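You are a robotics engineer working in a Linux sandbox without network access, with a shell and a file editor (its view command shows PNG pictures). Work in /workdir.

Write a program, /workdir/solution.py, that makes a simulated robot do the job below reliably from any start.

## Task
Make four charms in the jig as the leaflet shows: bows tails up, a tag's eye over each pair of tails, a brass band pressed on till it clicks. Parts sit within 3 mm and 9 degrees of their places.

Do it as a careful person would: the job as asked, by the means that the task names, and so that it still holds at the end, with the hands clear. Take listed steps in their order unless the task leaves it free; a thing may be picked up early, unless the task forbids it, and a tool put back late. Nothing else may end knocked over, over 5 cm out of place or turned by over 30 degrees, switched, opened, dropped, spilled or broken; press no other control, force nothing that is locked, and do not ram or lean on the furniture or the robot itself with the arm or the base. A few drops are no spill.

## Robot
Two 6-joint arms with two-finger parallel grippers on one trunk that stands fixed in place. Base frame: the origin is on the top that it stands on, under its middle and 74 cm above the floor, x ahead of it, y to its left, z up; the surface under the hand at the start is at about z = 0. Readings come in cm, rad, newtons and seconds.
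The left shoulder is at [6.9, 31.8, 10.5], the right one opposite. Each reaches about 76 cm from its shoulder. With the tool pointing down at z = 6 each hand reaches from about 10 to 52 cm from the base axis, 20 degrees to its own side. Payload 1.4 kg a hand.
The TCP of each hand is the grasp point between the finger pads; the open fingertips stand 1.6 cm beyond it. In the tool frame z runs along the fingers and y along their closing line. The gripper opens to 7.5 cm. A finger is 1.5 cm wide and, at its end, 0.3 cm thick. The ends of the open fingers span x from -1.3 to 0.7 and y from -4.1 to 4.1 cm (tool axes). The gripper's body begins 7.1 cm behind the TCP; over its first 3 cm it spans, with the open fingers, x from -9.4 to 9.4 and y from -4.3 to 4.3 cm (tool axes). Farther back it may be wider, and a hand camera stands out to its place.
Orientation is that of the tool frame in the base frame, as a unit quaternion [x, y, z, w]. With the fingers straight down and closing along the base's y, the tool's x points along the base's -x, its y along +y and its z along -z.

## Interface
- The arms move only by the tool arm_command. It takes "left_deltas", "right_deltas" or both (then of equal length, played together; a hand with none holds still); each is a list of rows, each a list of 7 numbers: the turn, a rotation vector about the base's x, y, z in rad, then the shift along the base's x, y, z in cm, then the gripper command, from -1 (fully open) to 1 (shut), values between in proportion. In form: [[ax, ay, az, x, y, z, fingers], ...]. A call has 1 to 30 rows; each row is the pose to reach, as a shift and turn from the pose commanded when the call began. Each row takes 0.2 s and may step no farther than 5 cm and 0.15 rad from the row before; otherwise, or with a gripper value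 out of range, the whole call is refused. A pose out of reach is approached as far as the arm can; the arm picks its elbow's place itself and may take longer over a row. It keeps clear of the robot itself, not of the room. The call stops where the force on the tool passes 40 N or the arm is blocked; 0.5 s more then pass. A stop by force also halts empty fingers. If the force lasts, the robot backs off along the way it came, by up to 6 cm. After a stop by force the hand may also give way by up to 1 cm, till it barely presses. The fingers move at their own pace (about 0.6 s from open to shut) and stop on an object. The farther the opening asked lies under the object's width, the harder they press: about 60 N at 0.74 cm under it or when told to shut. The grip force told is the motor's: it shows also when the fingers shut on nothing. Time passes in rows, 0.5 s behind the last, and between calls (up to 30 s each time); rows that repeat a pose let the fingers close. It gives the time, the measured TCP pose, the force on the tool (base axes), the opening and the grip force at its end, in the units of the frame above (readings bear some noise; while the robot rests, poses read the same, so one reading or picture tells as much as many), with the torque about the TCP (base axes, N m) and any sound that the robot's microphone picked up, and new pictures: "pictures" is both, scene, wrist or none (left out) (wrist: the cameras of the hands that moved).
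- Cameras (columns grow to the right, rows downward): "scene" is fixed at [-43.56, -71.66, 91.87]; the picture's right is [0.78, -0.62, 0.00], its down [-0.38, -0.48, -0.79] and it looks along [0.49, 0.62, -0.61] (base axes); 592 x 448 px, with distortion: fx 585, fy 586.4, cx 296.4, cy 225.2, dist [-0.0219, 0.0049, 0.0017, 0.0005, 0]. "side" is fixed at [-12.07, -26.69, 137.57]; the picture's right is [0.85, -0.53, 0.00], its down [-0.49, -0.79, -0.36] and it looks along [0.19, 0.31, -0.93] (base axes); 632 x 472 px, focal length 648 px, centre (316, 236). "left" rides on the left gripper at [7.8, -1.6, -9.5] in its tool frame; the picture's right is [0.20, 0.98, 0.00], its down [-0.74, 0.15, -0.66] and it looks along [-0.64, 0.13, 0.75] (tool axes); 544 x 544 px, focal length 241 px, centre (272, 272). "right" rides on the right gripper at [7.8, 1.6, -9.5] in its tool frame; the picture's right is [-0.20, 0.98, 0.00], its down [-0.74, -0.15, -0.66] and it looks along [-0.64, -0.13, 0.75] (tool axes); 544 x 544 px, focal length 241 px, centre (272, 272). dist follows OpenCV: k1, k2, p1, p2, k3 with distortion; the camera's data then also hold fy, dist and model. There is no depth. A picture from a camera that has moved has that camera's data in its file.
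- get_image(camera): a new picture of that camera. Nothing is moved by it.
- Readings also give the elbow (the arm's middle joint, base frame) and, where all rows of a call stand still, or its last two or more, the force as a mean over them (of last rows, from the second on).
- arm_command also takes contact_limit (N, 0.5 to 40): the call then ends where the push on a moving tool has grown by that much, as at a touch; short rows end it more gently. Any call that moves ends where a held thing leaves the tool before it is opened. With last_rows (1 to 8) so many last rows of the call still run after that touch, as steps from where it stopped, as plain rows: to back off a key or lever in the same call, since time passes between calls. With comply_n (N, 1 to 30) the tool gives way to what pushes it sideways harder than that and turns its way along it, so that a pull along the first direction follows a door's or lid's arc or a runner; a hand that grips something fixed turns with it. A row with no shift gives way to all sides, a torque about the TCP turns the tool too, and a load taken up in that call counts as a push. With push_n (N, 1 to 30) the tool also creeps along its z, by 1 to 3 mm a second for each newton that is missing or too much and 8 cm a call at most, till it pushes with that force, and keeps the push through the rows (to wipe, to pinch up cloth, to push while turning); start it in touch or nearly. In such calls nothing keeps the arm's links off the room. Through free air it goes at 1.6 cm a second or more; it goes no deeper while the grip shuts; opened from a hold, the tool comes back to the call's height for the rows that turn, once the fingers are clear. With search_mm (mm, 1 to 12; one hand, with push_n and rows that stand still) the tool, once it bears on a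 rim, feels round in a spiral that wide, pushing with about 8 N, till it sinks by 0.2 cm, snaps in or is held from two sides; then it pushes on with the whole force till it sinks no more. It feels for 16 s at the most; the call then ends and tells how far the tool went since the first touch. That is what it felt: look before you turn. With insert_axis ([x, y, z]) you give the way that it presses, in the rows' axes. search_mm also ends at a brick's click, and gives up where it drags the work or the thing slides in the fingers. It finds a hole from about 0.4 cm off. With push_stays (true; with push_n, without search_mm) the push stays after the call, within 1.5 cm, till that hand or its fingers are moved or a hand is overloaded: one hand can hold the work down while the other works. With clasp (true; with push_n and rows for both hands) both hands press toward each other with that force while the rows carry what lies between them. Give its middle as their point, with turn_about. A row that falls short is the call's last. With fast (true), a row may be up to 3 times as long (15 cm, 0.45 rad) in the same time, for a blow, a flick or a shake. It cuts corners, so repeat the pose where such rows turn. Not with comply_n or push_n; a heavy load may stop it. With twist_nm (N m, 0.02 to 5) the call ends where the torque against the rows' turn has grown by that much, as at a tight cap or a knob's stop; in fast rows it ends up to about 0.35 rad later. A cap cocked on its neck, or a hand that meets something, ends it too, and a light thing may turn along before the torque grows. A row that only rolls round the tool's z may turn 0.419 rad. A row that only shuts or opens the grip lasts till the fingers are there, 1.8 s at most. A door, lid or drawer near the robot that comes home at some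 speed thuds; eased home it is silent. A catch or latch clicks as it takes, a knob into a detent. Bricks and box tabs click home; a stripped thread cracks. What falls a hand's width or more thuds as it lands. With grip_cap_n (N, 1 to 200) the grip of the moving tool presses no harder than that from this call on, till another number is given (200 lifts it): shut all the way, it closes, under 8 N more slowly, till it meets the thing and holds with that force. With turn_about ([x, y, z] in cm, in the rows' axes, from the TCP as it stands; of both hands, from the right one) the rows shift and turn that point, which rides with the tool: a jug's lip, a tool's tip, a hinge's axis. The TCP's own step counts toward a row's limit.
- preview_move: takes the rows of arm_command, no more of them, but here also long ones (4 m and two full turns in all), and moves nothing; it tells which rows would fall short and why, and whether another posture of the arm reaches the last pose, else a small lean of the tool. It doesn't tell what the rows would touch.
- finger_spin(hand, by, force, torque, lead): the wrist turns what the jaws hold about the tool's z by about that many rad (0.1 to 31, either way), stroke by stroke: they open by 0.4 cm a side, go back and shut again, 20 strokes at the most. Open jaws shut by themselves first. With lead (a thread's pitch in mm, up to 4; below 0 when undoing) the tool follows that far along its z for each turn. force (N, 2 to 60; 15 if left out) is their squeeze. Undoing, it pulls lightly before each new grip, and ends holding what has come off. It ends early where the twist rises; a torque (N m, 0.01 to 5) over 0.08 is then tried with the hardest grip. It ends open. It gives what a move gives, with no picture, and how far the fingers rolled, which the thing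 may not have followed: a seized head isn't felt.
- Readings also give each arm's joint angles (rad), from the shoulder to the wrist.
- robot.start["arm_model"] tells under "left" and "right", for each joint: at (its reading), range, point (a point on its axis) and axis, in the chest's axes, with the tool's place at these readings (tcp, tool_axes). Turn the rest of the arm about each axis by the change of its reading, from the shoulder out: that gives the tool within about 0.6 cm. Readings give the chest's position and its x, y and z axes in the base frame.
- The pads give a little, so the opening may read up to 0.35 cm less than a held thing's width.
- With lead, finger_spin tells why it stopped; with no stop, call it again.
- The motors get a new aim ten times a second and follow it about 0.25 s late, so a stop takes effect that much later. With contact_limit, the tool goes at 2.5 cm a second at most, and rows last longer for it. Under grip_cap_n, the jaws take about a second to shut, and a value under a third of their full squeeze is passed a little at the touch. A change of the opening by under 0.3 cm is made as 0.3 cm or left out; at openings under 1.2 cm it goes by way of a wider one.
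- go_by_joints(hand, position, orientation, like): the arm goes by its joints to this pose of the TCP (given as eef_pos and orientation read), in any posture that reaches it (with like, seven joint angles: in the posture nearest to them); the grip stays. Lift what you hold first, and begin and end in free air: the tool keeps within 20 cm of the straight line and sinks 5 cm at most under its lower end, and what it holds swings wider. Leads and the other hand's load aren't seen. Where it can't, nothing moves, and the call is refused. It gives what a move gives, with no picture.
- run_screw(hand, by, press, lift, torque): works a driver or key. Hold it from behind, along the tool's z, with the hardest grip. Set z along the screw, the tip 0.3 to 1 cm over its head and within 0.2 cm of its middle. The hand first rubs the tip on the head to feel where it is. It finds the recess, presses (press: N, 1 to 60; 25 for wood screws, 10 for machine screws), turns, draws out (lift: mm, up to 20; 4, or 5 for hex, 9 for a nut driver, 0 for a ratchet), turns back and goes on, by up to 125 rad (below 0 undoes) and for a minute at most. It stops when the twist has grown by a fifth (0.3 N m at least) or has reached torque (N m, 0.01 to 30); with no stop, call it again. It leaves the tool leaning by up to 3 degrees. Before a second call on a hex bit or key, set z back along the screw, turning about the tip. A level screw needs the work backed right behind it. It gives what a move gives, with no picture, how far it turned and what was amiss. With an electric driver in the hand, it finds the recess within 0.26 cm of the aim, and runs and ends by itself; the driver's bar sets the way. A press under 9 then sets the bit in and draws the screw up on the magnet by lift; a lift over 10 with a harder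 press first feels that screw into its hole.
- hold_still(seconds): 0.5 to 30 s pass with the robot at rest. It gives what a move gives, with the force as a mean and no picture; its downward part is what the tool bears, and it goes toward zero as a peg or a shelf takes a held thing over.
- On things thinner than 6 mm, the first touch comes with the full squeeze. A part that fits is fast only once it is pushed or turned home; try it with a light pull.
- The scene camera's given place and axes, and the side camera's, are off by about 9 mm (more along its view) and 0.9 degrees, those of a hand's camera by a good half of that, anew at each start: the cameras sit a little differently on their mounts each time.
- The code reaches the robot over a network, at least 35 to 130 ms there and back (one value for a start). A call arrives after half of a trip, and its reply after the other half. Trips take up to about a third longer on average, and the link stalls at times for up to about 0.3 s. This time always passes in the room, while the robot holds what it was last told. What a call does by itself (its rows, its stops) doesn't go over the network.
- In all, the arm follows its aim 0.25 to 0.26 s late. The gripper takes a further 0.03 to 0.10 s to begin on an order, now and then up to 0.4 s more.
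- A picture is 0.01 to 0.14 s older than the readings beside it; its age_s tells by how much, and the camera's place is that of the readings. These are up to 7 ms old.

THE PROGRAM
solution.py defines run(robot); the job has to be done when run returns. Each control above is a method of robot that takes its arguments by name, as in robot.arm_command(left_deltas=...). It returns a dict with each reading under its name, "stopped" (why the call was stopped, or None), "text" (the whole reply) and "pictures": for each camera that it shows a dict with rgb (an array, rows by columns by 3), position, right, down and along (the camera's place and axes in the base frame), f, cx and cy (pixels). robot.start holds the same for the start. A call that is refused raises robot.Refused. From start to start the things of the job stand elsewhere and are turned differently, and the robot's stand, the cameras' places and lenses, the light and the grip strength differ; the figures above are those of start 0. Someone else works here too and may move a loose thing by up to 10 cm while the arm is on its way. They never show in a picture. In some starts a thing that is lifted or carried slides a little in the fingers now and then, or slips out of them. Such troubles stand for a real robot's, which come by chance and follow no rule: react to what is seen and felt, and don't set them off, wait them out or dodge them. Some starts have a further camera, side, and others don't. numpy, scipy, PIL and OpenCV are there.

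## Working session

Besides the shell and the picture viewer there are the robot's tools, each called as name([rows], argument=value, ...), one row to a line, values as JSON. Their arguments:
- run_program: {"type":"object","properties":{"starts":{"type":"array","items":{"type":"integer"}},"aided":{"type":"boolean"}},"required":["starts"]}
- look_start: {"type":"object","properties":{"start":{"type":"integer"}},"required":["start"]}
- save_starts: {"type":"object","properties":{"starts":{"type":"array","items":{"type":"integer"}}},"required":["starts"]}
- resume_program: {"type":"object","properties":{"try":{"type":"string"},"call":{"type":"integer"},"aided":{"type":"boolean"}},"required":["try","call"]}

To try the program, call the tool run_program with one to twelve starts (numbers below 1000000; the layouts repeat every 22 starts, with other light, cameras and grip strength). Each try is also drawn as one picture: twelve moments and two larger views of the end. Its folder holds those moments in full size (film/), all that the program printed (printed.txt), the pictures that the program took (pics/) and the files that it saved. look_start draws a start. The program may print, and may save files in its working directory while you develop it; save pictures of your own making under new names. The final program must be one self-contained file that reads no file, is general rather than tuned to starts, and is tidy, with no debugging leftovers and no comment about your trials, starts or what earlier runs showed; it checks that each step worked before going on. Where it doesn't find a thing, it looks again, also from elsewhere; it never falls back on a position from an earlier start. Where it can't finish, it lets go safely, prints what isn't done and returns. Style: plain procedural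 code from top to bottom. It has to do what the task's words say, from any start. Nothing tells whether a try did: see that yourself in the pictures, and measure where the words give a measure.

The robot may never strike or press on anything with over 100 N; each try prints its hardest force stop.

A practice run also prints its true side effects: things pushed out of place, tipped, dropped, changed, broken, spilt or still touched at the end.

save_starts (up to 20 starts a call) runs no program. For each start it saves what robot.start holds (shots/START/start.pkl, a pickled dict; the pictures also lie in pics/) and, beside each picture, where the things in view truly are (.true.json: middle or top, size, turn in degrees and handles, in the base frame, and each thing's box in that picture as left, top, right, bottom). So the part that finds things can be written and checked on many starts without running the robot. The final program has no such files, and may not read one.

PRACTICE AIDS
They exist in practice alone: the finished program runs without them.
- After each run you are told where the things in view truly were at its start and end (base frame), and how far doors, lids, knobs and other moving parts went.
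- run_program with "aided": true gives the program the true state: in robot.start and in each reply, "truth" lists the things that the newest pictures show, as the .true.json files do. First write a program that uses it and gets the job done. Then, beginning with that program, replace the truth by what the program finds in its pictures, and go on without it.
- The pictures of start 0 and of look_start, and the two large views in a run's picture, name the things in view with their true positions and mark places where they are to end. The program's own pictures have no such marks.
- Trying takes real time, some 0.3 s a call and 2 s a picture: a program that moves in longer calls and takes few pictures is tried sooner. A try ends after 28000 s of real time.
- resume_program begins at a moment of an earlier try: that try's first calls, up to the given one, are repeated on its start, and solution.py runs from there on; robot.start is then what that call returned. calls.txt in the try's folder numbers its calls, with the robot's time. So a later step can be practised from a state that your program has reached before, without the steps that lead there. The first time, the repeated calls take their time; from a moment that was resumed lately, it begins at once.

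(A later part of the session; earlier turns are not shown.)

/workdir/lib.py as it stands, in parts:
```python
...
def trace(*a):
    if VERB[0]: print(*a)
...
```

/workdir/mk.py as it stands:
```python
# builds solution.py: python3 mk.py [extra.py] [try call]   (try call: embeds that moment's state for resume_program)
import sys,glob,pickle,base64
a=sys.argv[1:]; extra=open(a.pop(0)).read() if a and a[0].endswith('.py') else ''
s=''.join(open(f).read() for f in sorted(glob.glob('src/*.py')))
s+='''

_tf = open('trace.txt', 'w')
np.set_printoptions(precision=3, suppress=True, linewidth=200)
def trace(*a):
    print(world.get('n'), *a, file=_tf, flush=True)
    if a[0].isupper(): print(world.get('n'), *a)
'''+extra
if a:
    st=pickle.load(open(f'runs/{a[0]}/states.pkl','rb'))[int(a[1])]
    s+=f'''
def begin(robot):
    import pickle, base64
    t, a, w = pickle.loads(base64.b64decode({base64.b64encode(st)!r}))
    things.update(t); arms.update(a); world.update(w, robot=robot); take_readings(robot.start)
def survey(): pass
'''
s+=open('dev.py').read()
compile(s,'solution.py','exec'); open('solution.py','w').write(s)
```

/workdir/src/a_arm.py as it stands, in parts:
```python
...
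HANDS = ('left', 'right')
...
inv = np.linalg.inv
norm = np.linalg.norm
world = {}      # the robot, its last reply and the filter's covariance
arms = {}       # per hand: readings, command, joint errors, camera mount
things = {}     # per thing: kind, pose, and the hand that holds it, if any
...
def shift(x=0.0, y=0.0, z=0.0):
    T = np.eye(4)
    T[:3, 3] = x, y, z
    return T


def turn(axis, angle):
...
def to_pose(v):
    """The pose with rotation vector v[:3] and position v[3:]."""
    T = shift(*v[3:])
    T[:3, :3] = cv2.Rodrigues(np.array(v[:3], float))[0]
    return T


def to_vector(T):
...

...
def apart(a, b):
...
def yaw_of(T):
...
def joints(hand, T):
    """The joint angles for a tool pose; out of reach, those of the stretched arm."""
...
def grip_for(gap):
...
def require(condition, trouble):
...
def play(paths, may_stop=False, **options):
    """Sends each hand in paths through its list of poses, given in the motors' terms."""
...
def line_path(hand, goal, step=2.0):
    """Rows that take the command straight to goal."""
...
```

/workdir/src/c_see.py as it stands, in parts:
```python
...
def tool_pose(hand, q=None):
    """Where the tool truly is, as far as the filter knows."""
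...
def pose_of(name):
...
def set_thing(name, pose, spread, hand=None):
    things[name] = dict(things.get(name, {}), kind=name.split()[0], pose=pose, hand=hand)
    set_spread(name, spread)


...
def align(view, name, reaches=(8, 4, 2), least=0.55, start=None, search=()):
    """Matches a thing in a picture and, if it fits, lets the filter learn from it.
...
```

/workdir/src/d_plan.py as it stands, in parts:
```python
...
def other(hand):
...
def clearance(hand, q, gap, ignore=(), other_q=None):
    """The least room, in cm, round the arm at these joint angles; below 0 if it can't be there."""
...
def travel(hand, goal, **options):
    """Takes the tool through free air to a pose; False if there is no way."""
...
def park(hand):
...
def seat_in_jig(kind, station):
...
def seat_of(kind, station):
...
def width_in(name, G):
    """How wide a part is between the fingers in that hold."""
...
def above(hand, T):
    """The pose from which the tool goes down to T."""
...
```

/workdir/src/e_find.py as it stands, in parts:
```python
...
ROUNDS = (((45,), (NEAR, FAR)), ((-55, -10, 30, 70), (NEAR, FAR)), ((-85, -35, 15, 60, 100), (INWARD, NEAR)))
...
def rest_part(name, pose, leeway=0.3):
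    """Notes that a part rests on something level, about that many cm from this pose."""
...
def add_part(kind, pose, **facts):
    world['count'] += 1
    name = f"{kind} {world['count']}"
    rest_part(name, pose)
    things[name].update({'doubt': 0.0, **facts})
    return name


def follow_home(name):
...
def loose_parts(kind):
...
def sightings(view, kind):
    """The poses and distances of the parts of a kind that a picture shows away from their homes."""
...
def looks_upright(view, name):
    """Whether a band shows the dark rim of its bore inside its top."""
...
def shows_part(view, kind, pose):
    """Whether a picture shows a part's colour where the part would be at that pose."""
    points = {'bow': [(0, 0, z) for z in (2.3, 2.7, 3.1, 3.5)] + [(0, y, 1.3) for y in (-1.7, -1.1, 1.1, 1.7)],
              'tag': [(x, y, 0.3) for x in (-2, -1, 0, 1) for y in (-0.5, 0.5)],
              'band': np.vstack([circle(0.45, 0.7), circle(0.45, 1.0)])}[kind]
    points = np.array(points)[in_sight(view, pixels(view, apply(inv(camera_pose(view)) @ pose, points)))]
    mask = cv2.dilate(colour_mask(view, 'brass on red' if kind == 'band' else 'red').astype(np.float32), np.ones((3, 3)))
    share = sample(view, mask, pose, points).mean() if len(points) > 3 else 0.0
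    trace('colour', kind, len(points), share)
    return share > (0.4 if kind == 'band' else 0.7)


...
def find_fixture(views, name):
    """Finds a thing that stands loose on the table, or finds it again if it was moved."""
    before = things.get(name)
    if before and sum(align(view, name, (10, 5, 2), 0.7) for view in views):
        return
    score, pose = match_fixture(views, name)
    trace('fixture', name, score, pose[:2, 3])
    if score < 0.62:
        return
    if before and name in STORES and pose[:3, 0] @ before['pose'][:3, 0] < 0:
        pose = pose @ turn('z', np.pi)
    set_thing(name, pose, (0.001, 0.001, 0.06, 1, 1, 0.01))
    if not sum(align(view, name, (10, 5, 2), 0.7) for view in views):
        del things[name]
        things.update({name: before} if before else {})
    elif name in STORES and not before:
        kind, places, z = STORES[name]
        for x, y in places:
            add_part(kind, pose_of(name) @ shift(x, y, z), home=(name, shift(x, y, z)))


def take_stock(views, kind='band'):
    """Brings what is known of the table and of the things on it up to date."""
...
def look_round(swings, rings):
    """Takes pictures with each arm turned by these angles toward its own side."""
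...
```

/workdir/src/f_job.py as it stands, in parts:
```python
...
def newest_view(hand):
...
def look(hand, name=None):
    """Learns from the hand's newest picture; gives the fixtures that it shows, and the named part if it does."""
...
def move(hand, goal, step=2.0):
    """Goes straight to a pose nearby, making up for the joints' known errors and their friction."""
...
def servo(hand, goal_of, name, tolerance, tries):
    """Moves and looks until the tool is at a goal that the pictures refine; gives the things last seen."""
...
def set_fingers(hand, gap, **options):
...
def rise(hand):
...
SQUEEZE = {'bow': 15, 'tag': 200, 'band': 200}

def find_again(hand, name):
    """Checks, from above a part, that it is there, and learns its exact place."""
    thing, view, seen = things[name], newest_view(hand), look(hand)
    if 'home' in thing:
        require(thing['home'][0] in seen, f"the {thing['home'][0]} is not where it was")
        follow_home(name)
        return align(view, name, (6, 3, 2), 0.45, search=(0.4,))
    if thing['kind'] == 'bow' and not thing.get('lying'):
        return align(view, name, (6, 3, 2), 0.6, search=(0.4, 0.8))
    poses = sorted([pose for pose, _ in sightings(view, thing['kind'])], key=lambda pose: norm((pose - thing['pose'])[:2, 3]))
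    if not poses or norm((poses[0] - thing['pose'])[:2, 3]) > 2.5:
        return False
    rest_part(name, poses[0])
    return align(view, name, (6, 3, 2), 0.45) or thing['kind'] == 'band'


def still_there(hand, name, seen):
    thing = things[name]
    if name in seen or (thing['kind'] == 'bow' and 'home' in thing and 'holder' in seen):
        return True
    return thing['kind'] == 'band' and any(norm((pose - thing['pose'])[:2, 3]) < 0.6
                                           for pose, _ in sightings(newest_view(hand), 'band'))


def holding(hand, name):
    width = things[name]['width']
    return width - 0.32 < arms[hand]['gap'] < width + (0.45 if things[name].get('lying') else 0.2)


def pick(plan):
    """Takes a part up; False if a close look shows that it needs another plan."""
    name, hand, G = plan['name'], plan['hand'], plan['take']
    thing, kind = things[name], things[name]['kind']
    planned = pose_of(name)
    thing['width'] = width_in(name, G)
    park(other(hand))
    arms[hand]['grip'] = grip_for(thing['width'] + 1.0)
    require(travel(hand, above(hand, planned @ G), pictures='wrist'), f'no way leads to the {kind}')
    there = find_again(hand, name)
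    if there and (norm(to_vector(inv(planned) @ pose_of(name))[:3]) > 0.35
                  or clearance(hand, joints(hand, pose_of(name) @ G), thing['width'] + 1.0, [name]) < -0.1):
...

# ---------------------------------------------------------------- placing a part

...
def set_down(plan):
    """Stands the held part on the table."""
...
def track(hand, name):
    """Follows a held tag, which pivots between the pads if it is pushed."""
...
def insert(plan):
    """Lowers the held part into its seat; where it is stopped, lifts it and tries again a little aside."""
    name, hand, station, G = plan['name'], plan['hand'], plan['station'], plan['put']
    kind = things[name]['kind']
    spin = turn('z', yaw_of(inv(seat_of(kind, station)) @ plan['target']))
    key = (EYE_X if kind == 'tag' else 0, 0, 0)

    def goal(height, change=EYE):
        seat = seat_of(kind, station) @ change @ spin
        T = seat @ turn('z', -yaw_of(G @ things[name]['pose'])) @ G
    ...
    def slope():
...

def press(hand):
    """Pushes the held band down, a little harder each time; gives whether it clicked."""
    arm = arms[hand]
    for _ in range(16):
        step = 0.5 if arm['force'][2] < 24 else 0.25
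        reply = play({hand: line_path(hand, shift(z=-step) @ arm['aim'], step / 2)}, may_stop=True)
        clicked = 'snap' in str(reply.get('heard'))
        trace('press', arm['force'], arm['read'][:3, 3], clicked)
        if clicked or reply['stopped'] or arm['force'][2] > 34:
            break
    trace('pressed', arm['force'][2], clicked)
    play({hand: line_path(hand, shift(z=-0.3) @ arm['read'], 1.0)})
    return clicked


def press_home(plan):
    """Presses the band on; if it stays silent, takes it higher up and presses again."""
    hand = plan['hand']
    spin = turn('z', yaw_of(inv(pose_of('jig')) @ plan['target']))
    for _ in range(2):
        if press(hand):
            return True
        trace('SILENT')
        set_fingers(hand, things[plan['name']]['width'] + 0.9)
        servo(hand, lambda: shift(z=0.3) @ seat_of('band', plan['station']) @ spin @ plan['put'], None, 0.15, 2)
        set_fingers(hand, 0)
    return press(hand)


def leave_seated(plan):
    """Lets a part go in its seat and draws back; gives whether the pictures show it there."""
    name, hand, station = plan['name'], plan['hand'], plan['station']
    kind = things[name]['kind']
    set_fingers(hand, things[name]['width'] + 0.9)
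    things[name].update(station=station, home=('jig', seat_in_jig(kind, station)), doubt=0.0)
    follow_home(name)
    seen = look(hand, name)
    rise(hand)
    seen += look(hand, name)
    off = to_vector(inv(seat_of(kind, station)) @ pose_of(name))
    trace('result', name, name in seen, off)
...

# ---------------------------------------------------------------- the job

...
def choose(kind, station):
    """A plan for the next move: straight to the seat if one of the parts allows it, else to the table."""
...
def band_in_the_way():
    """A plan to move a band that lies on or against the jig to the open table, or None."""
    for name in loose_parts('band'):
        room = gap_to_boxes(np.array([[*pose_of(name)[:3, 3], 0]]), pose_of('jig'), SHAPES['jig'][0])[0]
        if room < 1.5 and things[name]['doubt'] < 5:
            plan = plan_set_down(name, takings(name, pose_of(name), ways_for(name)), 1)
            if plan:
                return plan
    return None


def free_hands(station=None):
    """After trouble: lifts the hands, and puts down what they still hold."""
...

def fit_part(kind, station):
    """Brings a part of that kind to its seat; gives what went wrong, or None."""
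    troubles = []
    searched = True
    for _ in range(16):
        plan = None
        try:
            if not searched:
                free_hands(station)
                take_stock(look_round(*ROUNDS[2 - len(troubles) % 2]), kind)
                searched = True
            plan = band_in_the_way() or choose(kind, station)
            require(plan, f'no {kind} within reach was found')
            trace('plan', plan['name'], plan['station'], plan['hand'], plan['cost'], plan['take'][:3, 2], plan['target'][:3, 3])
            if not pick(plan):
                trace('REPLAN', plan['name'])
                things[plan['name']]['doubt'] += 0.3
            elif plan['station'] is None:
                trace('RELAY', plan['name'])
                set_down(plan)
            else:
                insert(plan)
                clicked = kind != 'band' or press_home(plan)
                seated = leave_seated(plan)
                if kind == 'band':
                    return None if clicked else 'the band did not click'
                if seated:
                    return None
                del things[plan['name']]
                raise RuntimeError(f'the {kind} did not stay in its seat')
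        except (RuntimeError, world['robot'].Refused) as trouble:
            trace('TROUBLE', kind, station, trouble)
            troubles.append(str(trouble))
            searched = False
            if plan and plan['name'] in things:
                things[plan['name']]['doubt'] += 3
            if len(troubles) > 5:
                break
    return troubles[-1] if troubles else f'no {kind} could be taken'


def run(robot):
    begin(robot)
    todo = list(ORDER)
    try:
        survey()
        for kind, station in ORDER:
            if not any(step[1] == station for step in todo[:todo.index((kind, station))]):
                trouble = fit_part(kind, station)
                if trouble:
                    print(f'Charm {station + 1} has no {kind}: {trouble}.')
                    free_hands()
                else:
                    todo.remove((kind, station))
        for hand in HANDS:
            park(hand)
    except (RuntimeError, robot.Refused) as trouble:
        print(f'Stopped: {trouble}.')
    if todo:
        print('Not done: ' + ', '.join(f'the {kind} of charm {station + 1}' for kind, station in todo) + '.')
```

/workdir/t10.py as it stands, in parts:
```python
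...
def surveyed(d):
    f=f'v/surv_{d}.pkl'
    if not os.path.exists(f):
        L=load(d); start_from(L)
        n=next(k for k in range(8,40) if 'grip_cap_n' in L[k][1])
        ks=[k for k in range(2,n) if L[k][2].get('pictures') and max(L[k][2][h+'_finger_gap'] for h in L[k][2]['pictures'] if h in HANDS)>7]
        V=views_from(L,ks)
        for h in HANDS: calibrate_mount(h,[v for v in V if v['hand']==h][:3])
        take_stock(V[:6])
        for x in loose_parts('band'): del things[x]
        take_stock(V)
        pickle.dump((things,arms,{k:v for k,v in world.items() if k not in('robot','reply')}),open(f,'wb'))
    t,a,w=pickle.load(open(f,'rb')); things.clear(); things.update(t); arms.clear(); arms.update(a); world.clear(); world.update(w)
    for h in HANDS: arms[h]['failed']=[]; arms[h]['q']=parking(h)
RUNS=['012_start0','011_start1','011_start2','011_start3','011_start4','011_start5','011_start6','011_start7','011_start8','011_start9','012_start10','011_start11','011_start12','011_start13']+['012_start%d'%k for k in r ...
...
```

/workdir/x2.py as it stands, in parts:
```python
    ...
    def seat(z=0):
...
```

```bash
cd /workdir && python3 - <<'E'
p='src/e_find.py'; s=open(p).read()
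s=s.replace("return share > (0.4 if kind == 'band' else 0.7)","return share > 0.6")
open(p,'w').write(s)
p='src/f_job.py'; s=open(p).read()
a=s.index("def find_again"); b=s.index("# ---------------------------------------------------------------- placing a part")
s=s[:a]+'''def find_again(hand, name):
    """Checks, from above a part, that it is there or has been moved nearby, and learns its exact place."""
    thing, kind, view, seen = things[name], things[name]['kind'], newest_view(hand), look(hand)
    if 'home' in thing:
        require(thing['home'][0] in seen, f"the {thing['home'][0]} is not where it was")
        follow_home(name)
        return align(view, name, (6, 3, 2), 0.45, search=(0.4,)) or shows_part(view, kind, pose_of(name))
    if kind == 'bow' and not thing.get('lying'):
        return align(view, name, (6, 3, 2), 0.6, search=(0.4, 0.8))
    known = [pose_of(part) for part in loose_parts(kind)]
    unclaimed = [(apart(pose, thing['pose']), pose) for pose, _ in sightings(view, kind)
                 if min(apart(pose, P) for P in known) >= min(apart(pose, thing['pose']), 2.0)]
    distance, pose = min(unclaimed, key=lambda found: found[0], default=(np.inf, None))
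    if distance > 2.5 and align(view, name, (6, 3, 2), 0.6, search=(0.4,)):
        return True
    if distance < 12:
        rest_part(name, pose)
    return distance < 12 and (align(view, name, (6, 3, 2), 0.45) or kind == 'band')


def still_there(hand, name, seen):
    thing, view = things[name], newest_view(hand)
    if thing['kind'] == 'band':
        return name in seen or any(apart(pose, thing['pose']) < 0.6 for pose, _ in sightings(view, 'band'))
    return name in seen or shows_part(view, thing['kind'], pose_of(name))


def holding(hand, name):
    width = things[name]['width']
    return width - 0.32 < arms[hand]['gap'] < width + (0.45 if things[name].get('lying') else 0.2)


def approach(plan):
    """Brings the open fingers to just over a part; False if a close look shows that it needs another plan."""
    name, hand, G = plan['name'], plan['hand'], plan['take']
    thing, kind, planned = things[name], things[name]['kind'], pose_of(name)
    plan['at'] = planned @ G
    thing['width'] = width_in(name, G)
    park(other(hand))
    arms[hand]['grip'] = grip_for(thing['width'] + 1.0)
    require(travel(hand, above(hand, planned @ G), pictures='wrist'), f'no way leads to the {kind}')
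    there = find_again(hand, name)
    if there and (apart(planned, pose_of(name)) > 2.5 or norm(to_vector(inv(planned) @ pose_of(name))[:3]) > 0.35
                  or clearance(hand, joints(hand, pose_of(name) @ G), thing['width'] + 1.0, [name]) < -0.1):
        return False
    for height, tolerance, tries in ((4.0, 0.5, 1), (1.8, 0.2, 3)) if there else ():
        seen = servo(hand, lambda: shift(z=height) @ pose_of(name) @ G, name, tolerance, tries)
        if not still_there(hand, name, seen):
            break
        if height > 2 and kind == 'band' and not thing.get('lying') and not looks_upright(newest_view(hand), name):
            trace('LYING', name)
            things[name]['lying'] = True
            break
    else:
        if there:
            return True
    if there:
        move(hand, above(hand, pose_of(name) @ G))
        there = find_again(hand, name)
    if not there and 'home' not in thing:
        world['empty'].append(things.pop(name)['pose'])
    require(there, f'the {kind} is not where it was')
    return False


def pick(plan):
    """Takes up the part that the fingers are over."""
    name, hand, G = plan['name'], plan['hand'], plan['take']
    kind = things[name]['kind']
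    servo(hand, lambda: pose_of(name) @ G, name, 0.12, 4)
    if kind == 'tag' and 'home' not in things[name]:
        move(hand, shift(z=-0.25) @ pose_of(name) @ G)
    set_fingers(hand, 0, grip_cap_n=SQUEEZE[kind])
    require(holding(hand, name), f'the fingers missed the {kind}')
    look(hand)
    off = to_vector(inv(tool_pose(hand)) @ pose_of(name) @ G)
    trace('closed', name, arms[hand]['gap'], off)
    gripped = to_pose(off * [0, 1, kind == 'bow', 1, 0, 1]) @ inv(plan['put'])
    set_thing(name, gripped, (0.01, 0.01, 0.01, 0.1, 0.1, 0.1), hand)
    things[name].pop('home', None)
    rise(hand)
    require(holding(hand, name), f'the {kind} slipped')
    plan['at'] = plan['target'] @ plan['put']


'''+s[b:]
open(p,'w').write(s)
E
```

```text
(no output)
```

```bash
cd /workdir && python3 - <<'E'
p='src/c_see.py'; s=open(p).read()
s=s.replace("    things[name] = dict(things.get(name, {}), kind=name.split()[0], pose=pose, hand=hand)","    things.setdefault(name, {}).update(kind=name.split()[0], pose=pose, hand=hand)")
open(p,'w').write(s)
p='src/e_find.py'; s=open(p).read()
s=s.replace("    before = things.get(name)\n","    before = dict(things.get(name, {}))\n")
open(p,'w').write(s)

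p='src/f_job.py'; s=open(p).read()
a=s.index("def approach"); b=s.index("def pick(")
s=s[:a]+'''def confirm(hand, name):
    """Finds a part again from above it, or else forgets its place."""
    kind, there = things[name]['kind'], find_again(hand, name)
    if not there and 'home' not in things[name]:
        world['empty'].append(things.pop(name)['pose'])
    require(there, f'the {kind} is not where it was')


def approach(plan):
    """Brings the open fingers to just over a part; False if a close look shows that it needs another plan."""
    name, hand, G = plan['name'], plan['hand'], plan['take']
    thing, kind, planned = things[name], things[name]['kind'], pose_of(name)
    plan['at'] = planned @ G
    thing['width'] = width_in(name, G)
    park(other(hand))
    arms[hand]['grip'] = grip_for(thing['width'] + 1.0)
    require(travel(hand, above(hand, planned @ G), pictures='wrist'), f'no way leads to the {kind}')
    confirm(hand, name)
    if (apart(planned, pose_of(name)) > 2.5 or norm(to_vector(inv(planned) @ pose_of(name))[:3]) > 0.35
            or clearance(hand, joints(hand, pose_of(name) @ G), thing['width'] + 1.0, [name]) < -0.1):
        return False
    for height, tolerance, tries in ((4.0, 0.5, 1), (1.8, 0.2, 3)):
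        there = still_there(hand, name, servo(hand, lambda: shift(z=height) @ pose_of(name) @ G, name, tolerance, tries))
        fallen = there and kind == 'band' and height > 2 and not thing['lying'] and not looks_upright(newest_view(hand), name)
        if fallen or not there:
            trace('LYING' if fallen else 'GONE', name)
            thing['lying'] |= fallen
            move(hand, above(hand, pose_of(name) @ G))
            confirm(hand, name)
            return False
    return True


'''+s[b:]
s=s.replace("not thing.get('lying')","not thing['lying']").replace("things[name].get('lying')","things[name]['lying']")

s=s.replace('''    """Lowers the held part into its seat; where it is stopped, lifts it and tries again a little aside."""''','''    """Lowers the held part into its seat, unless it slips out first; where it is stopped, tries again a little aside."""''')
s=s.replace("""        require(holding(hand, name), f'the {kind} slipped')
        track(hand, name)
        level""","""        if not holding(hand, name):
            return
        track(hand, name)
        level""")
s=s.replace("""        require(holding(hand, name), f'the {kind} slipped')
        before = slope()""","""        if not holding(hand, name):
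            return
        before = slope()""")
a=s.index("def press(hand)"); b=s.index("# ---------------------------------------------------------------- the job")
s=s[:a]+'''def press(hand):
    """Pushes the held band down, a little harder each time, until it clicks."""
    arm = arms[hand]
    for _ in range(16):
        if world['clicked'] or world['reply']['stopped'] or arm['force'][2] > 34:
            break
        step = 0.5 if arm['force'][2] < 24 else 0.25
        play({hand: line_path(hand, shift(z=-step) @ arm['aim'], step / 2)}, may_stop=True)
        trace('press', arm['force'], arm['read'][:3, 3], world['clicked'])
    trace('pressed', arm['force'][2], world['clicked'])
    play({hand: line_path(hand, shift(z=-0.3) @ arm['read'], 1.0)})


def grip_again(plan):
    """Takes hold of a band that sits on the tails and has not clicked, a little higher up."""
    hand, spin = plan['hand'], turn('z', yaw_of(inv(pose_of('jig')) @ plan['target']))
    for height, tolerance in ((4.0, 0.5), (2.2, 0.15), (0.35, 0.15)):
        servo(hand, lambda: shift(z=height) @ seat_of('band', plan['station']) @ spin @ plan['put'], None, tolerance, 3)
    set_fingers(hand, 0)


def leave_seated(plan):
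    """Lets a part go, draws back and checks that the pictures show it in its seat."""
    name, hand, station = plan['name'], plan['hand'], plan['station']
    thing, kind = things[name], things[name]['kind']
    set_fingers(hand, thing['width'] + 0.9)
    thing.update(home=('jig', seat_in_jig(kind, station)), doubt=0.0)
    follow_home(name)
    seen = look(hand, name)
    rise(hand)
    seen += look(hand, name)
    off = to_vector(inv(seat_of(kind, station)) @ pose_of(name))
    trace('result', name, name in seen, off)
    if not shows_part(newest_view(hand), kind, pose_of(name)):
        del things[name]
        raise RuntimeError(f'the {kind} did not reach its seat')
    if kind != 'band' and name in seen and norm(off[3:]) > 0.4:
        del thing['home']
        raise RuntimeError(f'the {kind} sits askew')
    thing['station'] = station


def seat_part(plan):
    """Puts the held part in its seat, and presses a band home; gives what is left undone, or None."""
    name, hand = plan['name'], plan['hand']
    world['clicked'] = False
    insert(plan)
    if things[name]['kind'] != 'band':
        return leave_seated(plan)
    for attempt in range(3):
        if attempt:
            trace('SILENT')
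            grip_again(plan)
        if holding(hand, name):
            press(hand)
        leave_seated(plan)
        if world['clicked']:
            return None
    return 'the band did not click'


'''+s[b:]
a=s.index("def fit_part"); b=s.index("def run(robot)")
s=s[:a]+'''def fit_part(kind, station):
    """Brings a part of that kind to its seat; gives what went wrong, or None."""
    troubles = []
    searched = True
    for _ in range(20):
        plan = None
        try:
            if not searched:
                free_hands(station)
                take_stock(look_round(*ROUNDS[2 - len(troubles) % 2]), kind)
                searched = True
            plan = (kind != 'band' and band_in_the_way()) or choose(kind, station)
            require(plan, f'no {kind} within reach was found')
            trace('plan', plan['name'], plan['station'], plan['hand'], plan['cost'], plan['take'][:3, 2], plan['target'][:3, 3])
            if not approach(plan):
                trace('REPLAN', plan['name'])
                things[plan['name']]['doubt'] += 0.3
                continue
            pick(plan)
            if plan['station'] is not None:
                return seat_part(plan)
            trace('RELAY', plan['name'])
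            set_down(plan)
        except (RuntimeError, world['robot'].Refused) as trouble:
            trace('TROUBLE', kind, station, trouble)
            troubles.append(str(trouble))
            searched = False
            if plan and plan['name'] in things:
                things[plan['name']]['doubt'] += 3
                arms[plan['hand']]['failed'].append(joints(plan['hand'], plan['at']))
            if len(troubles) > 5:
                break
    return troubles[-1] if troubles else f'no {kind} could be taken'


'''+s[b:]
s=s.replace("if room < 1.5 and things[name]['doubt'] < 5:","if room < 1.5 and things[name]['doubt'] < 4.5:")
open(p,'w').write(s)
p='src/d_plan.py'; s=open(p).read()
s=s.replace("thing.get('lying')","thing['lying']")
open(p,'w').write(s)
p='src/e_find.py'; s=open(p).read()
s=s.replace("update({'doubt': 0.0, **facts})","update({'doubt': 0.0, 'lying': False, **facts})")
open(p,'w').write(s)
p='t10.py'; s=open(p).read()
s=s.replace("    for h in HANDS: arms[h]['failed']=[];","    world['empty']=[]\n    for t in things.values(): t.setdefault('lying',False)\n    for h in HANDS: arms[h]['failed']=[];")
open(p,'w').write(s)
E
grep -n "lying" src/*.py | cut -c1-170
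```

```text
src/d_plan.py:178:    if not thing['lying']:
src/e_find.py:33:    things[name].update({'doubt': 0.0, 'lying': False, **facts})
src/e_find.py:144:            add_part(kind, group[0], doubt=3 / len(group) ** 2 + 3 * in_vain, lying=kind == 'bow')
src/f_job.py:64:    if kind == 'bow' and not thing['lying']:
src/f_job.py:86:    return width - 0.32 < arms[hand]['gap'] < width + (0.45 if things[name]['lying'] else 0.2)
src/f_job.py:112:        fallen = there and kind == 'band' and height > 2 and not thing['lying'] and not looks_upright(newest_view(hand), name)
src/f_job.py:115:            thing['lying'] |= fallen
src/f_job.py:162:    things[name].update(lying=False, tried=goal[:3, 1])
src/f_job.py:298:    plans = [plan_transfer(name, choices[name], seats, station) for name in names if not things[name]['lying']]
```

```bash
cd /workdir && python3 - <<'E'
p='src/f_job.py'; s=open(p).read()
a=s.index("    if not shows_part(newest_view(hand), kind, pose_of(name)):\n        del things[name]"); b=s.index("    thing['station'] = station")
s=s[:a]+'''    askew = kind != 'band' and name in seen and norm(off[3:]) > 0.4
    if not (world['clicked'] or shows_part(newest_view(hand), kind, pose_of(name) if askew else seat_of(kind, station))):
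        del things[name]
        raise RuntimeError(f'the {kind} did not reach its seat')
    if askew:
        del thing['home']
        raise RuntimeError(f'the {kind} sits askew')
'''+s[b:]
open(p,'w').write(s)
E
python3 mk.py && python3 -m pyflakes solution.py 2>/dev/null | head; python3 t9.py 14 | cut -c1-250
```

```text
14 4 bo0:l0.6 ta0:l1.2 ba0:l0.4 bo1:l0.3 bo2:l0.3 bo3:l0.4 ta1:l0.5 ta2:l0.9 ta3:l3.9E ba1:l0.3 ba2:l0.9 ba3:r0.6 21s
```

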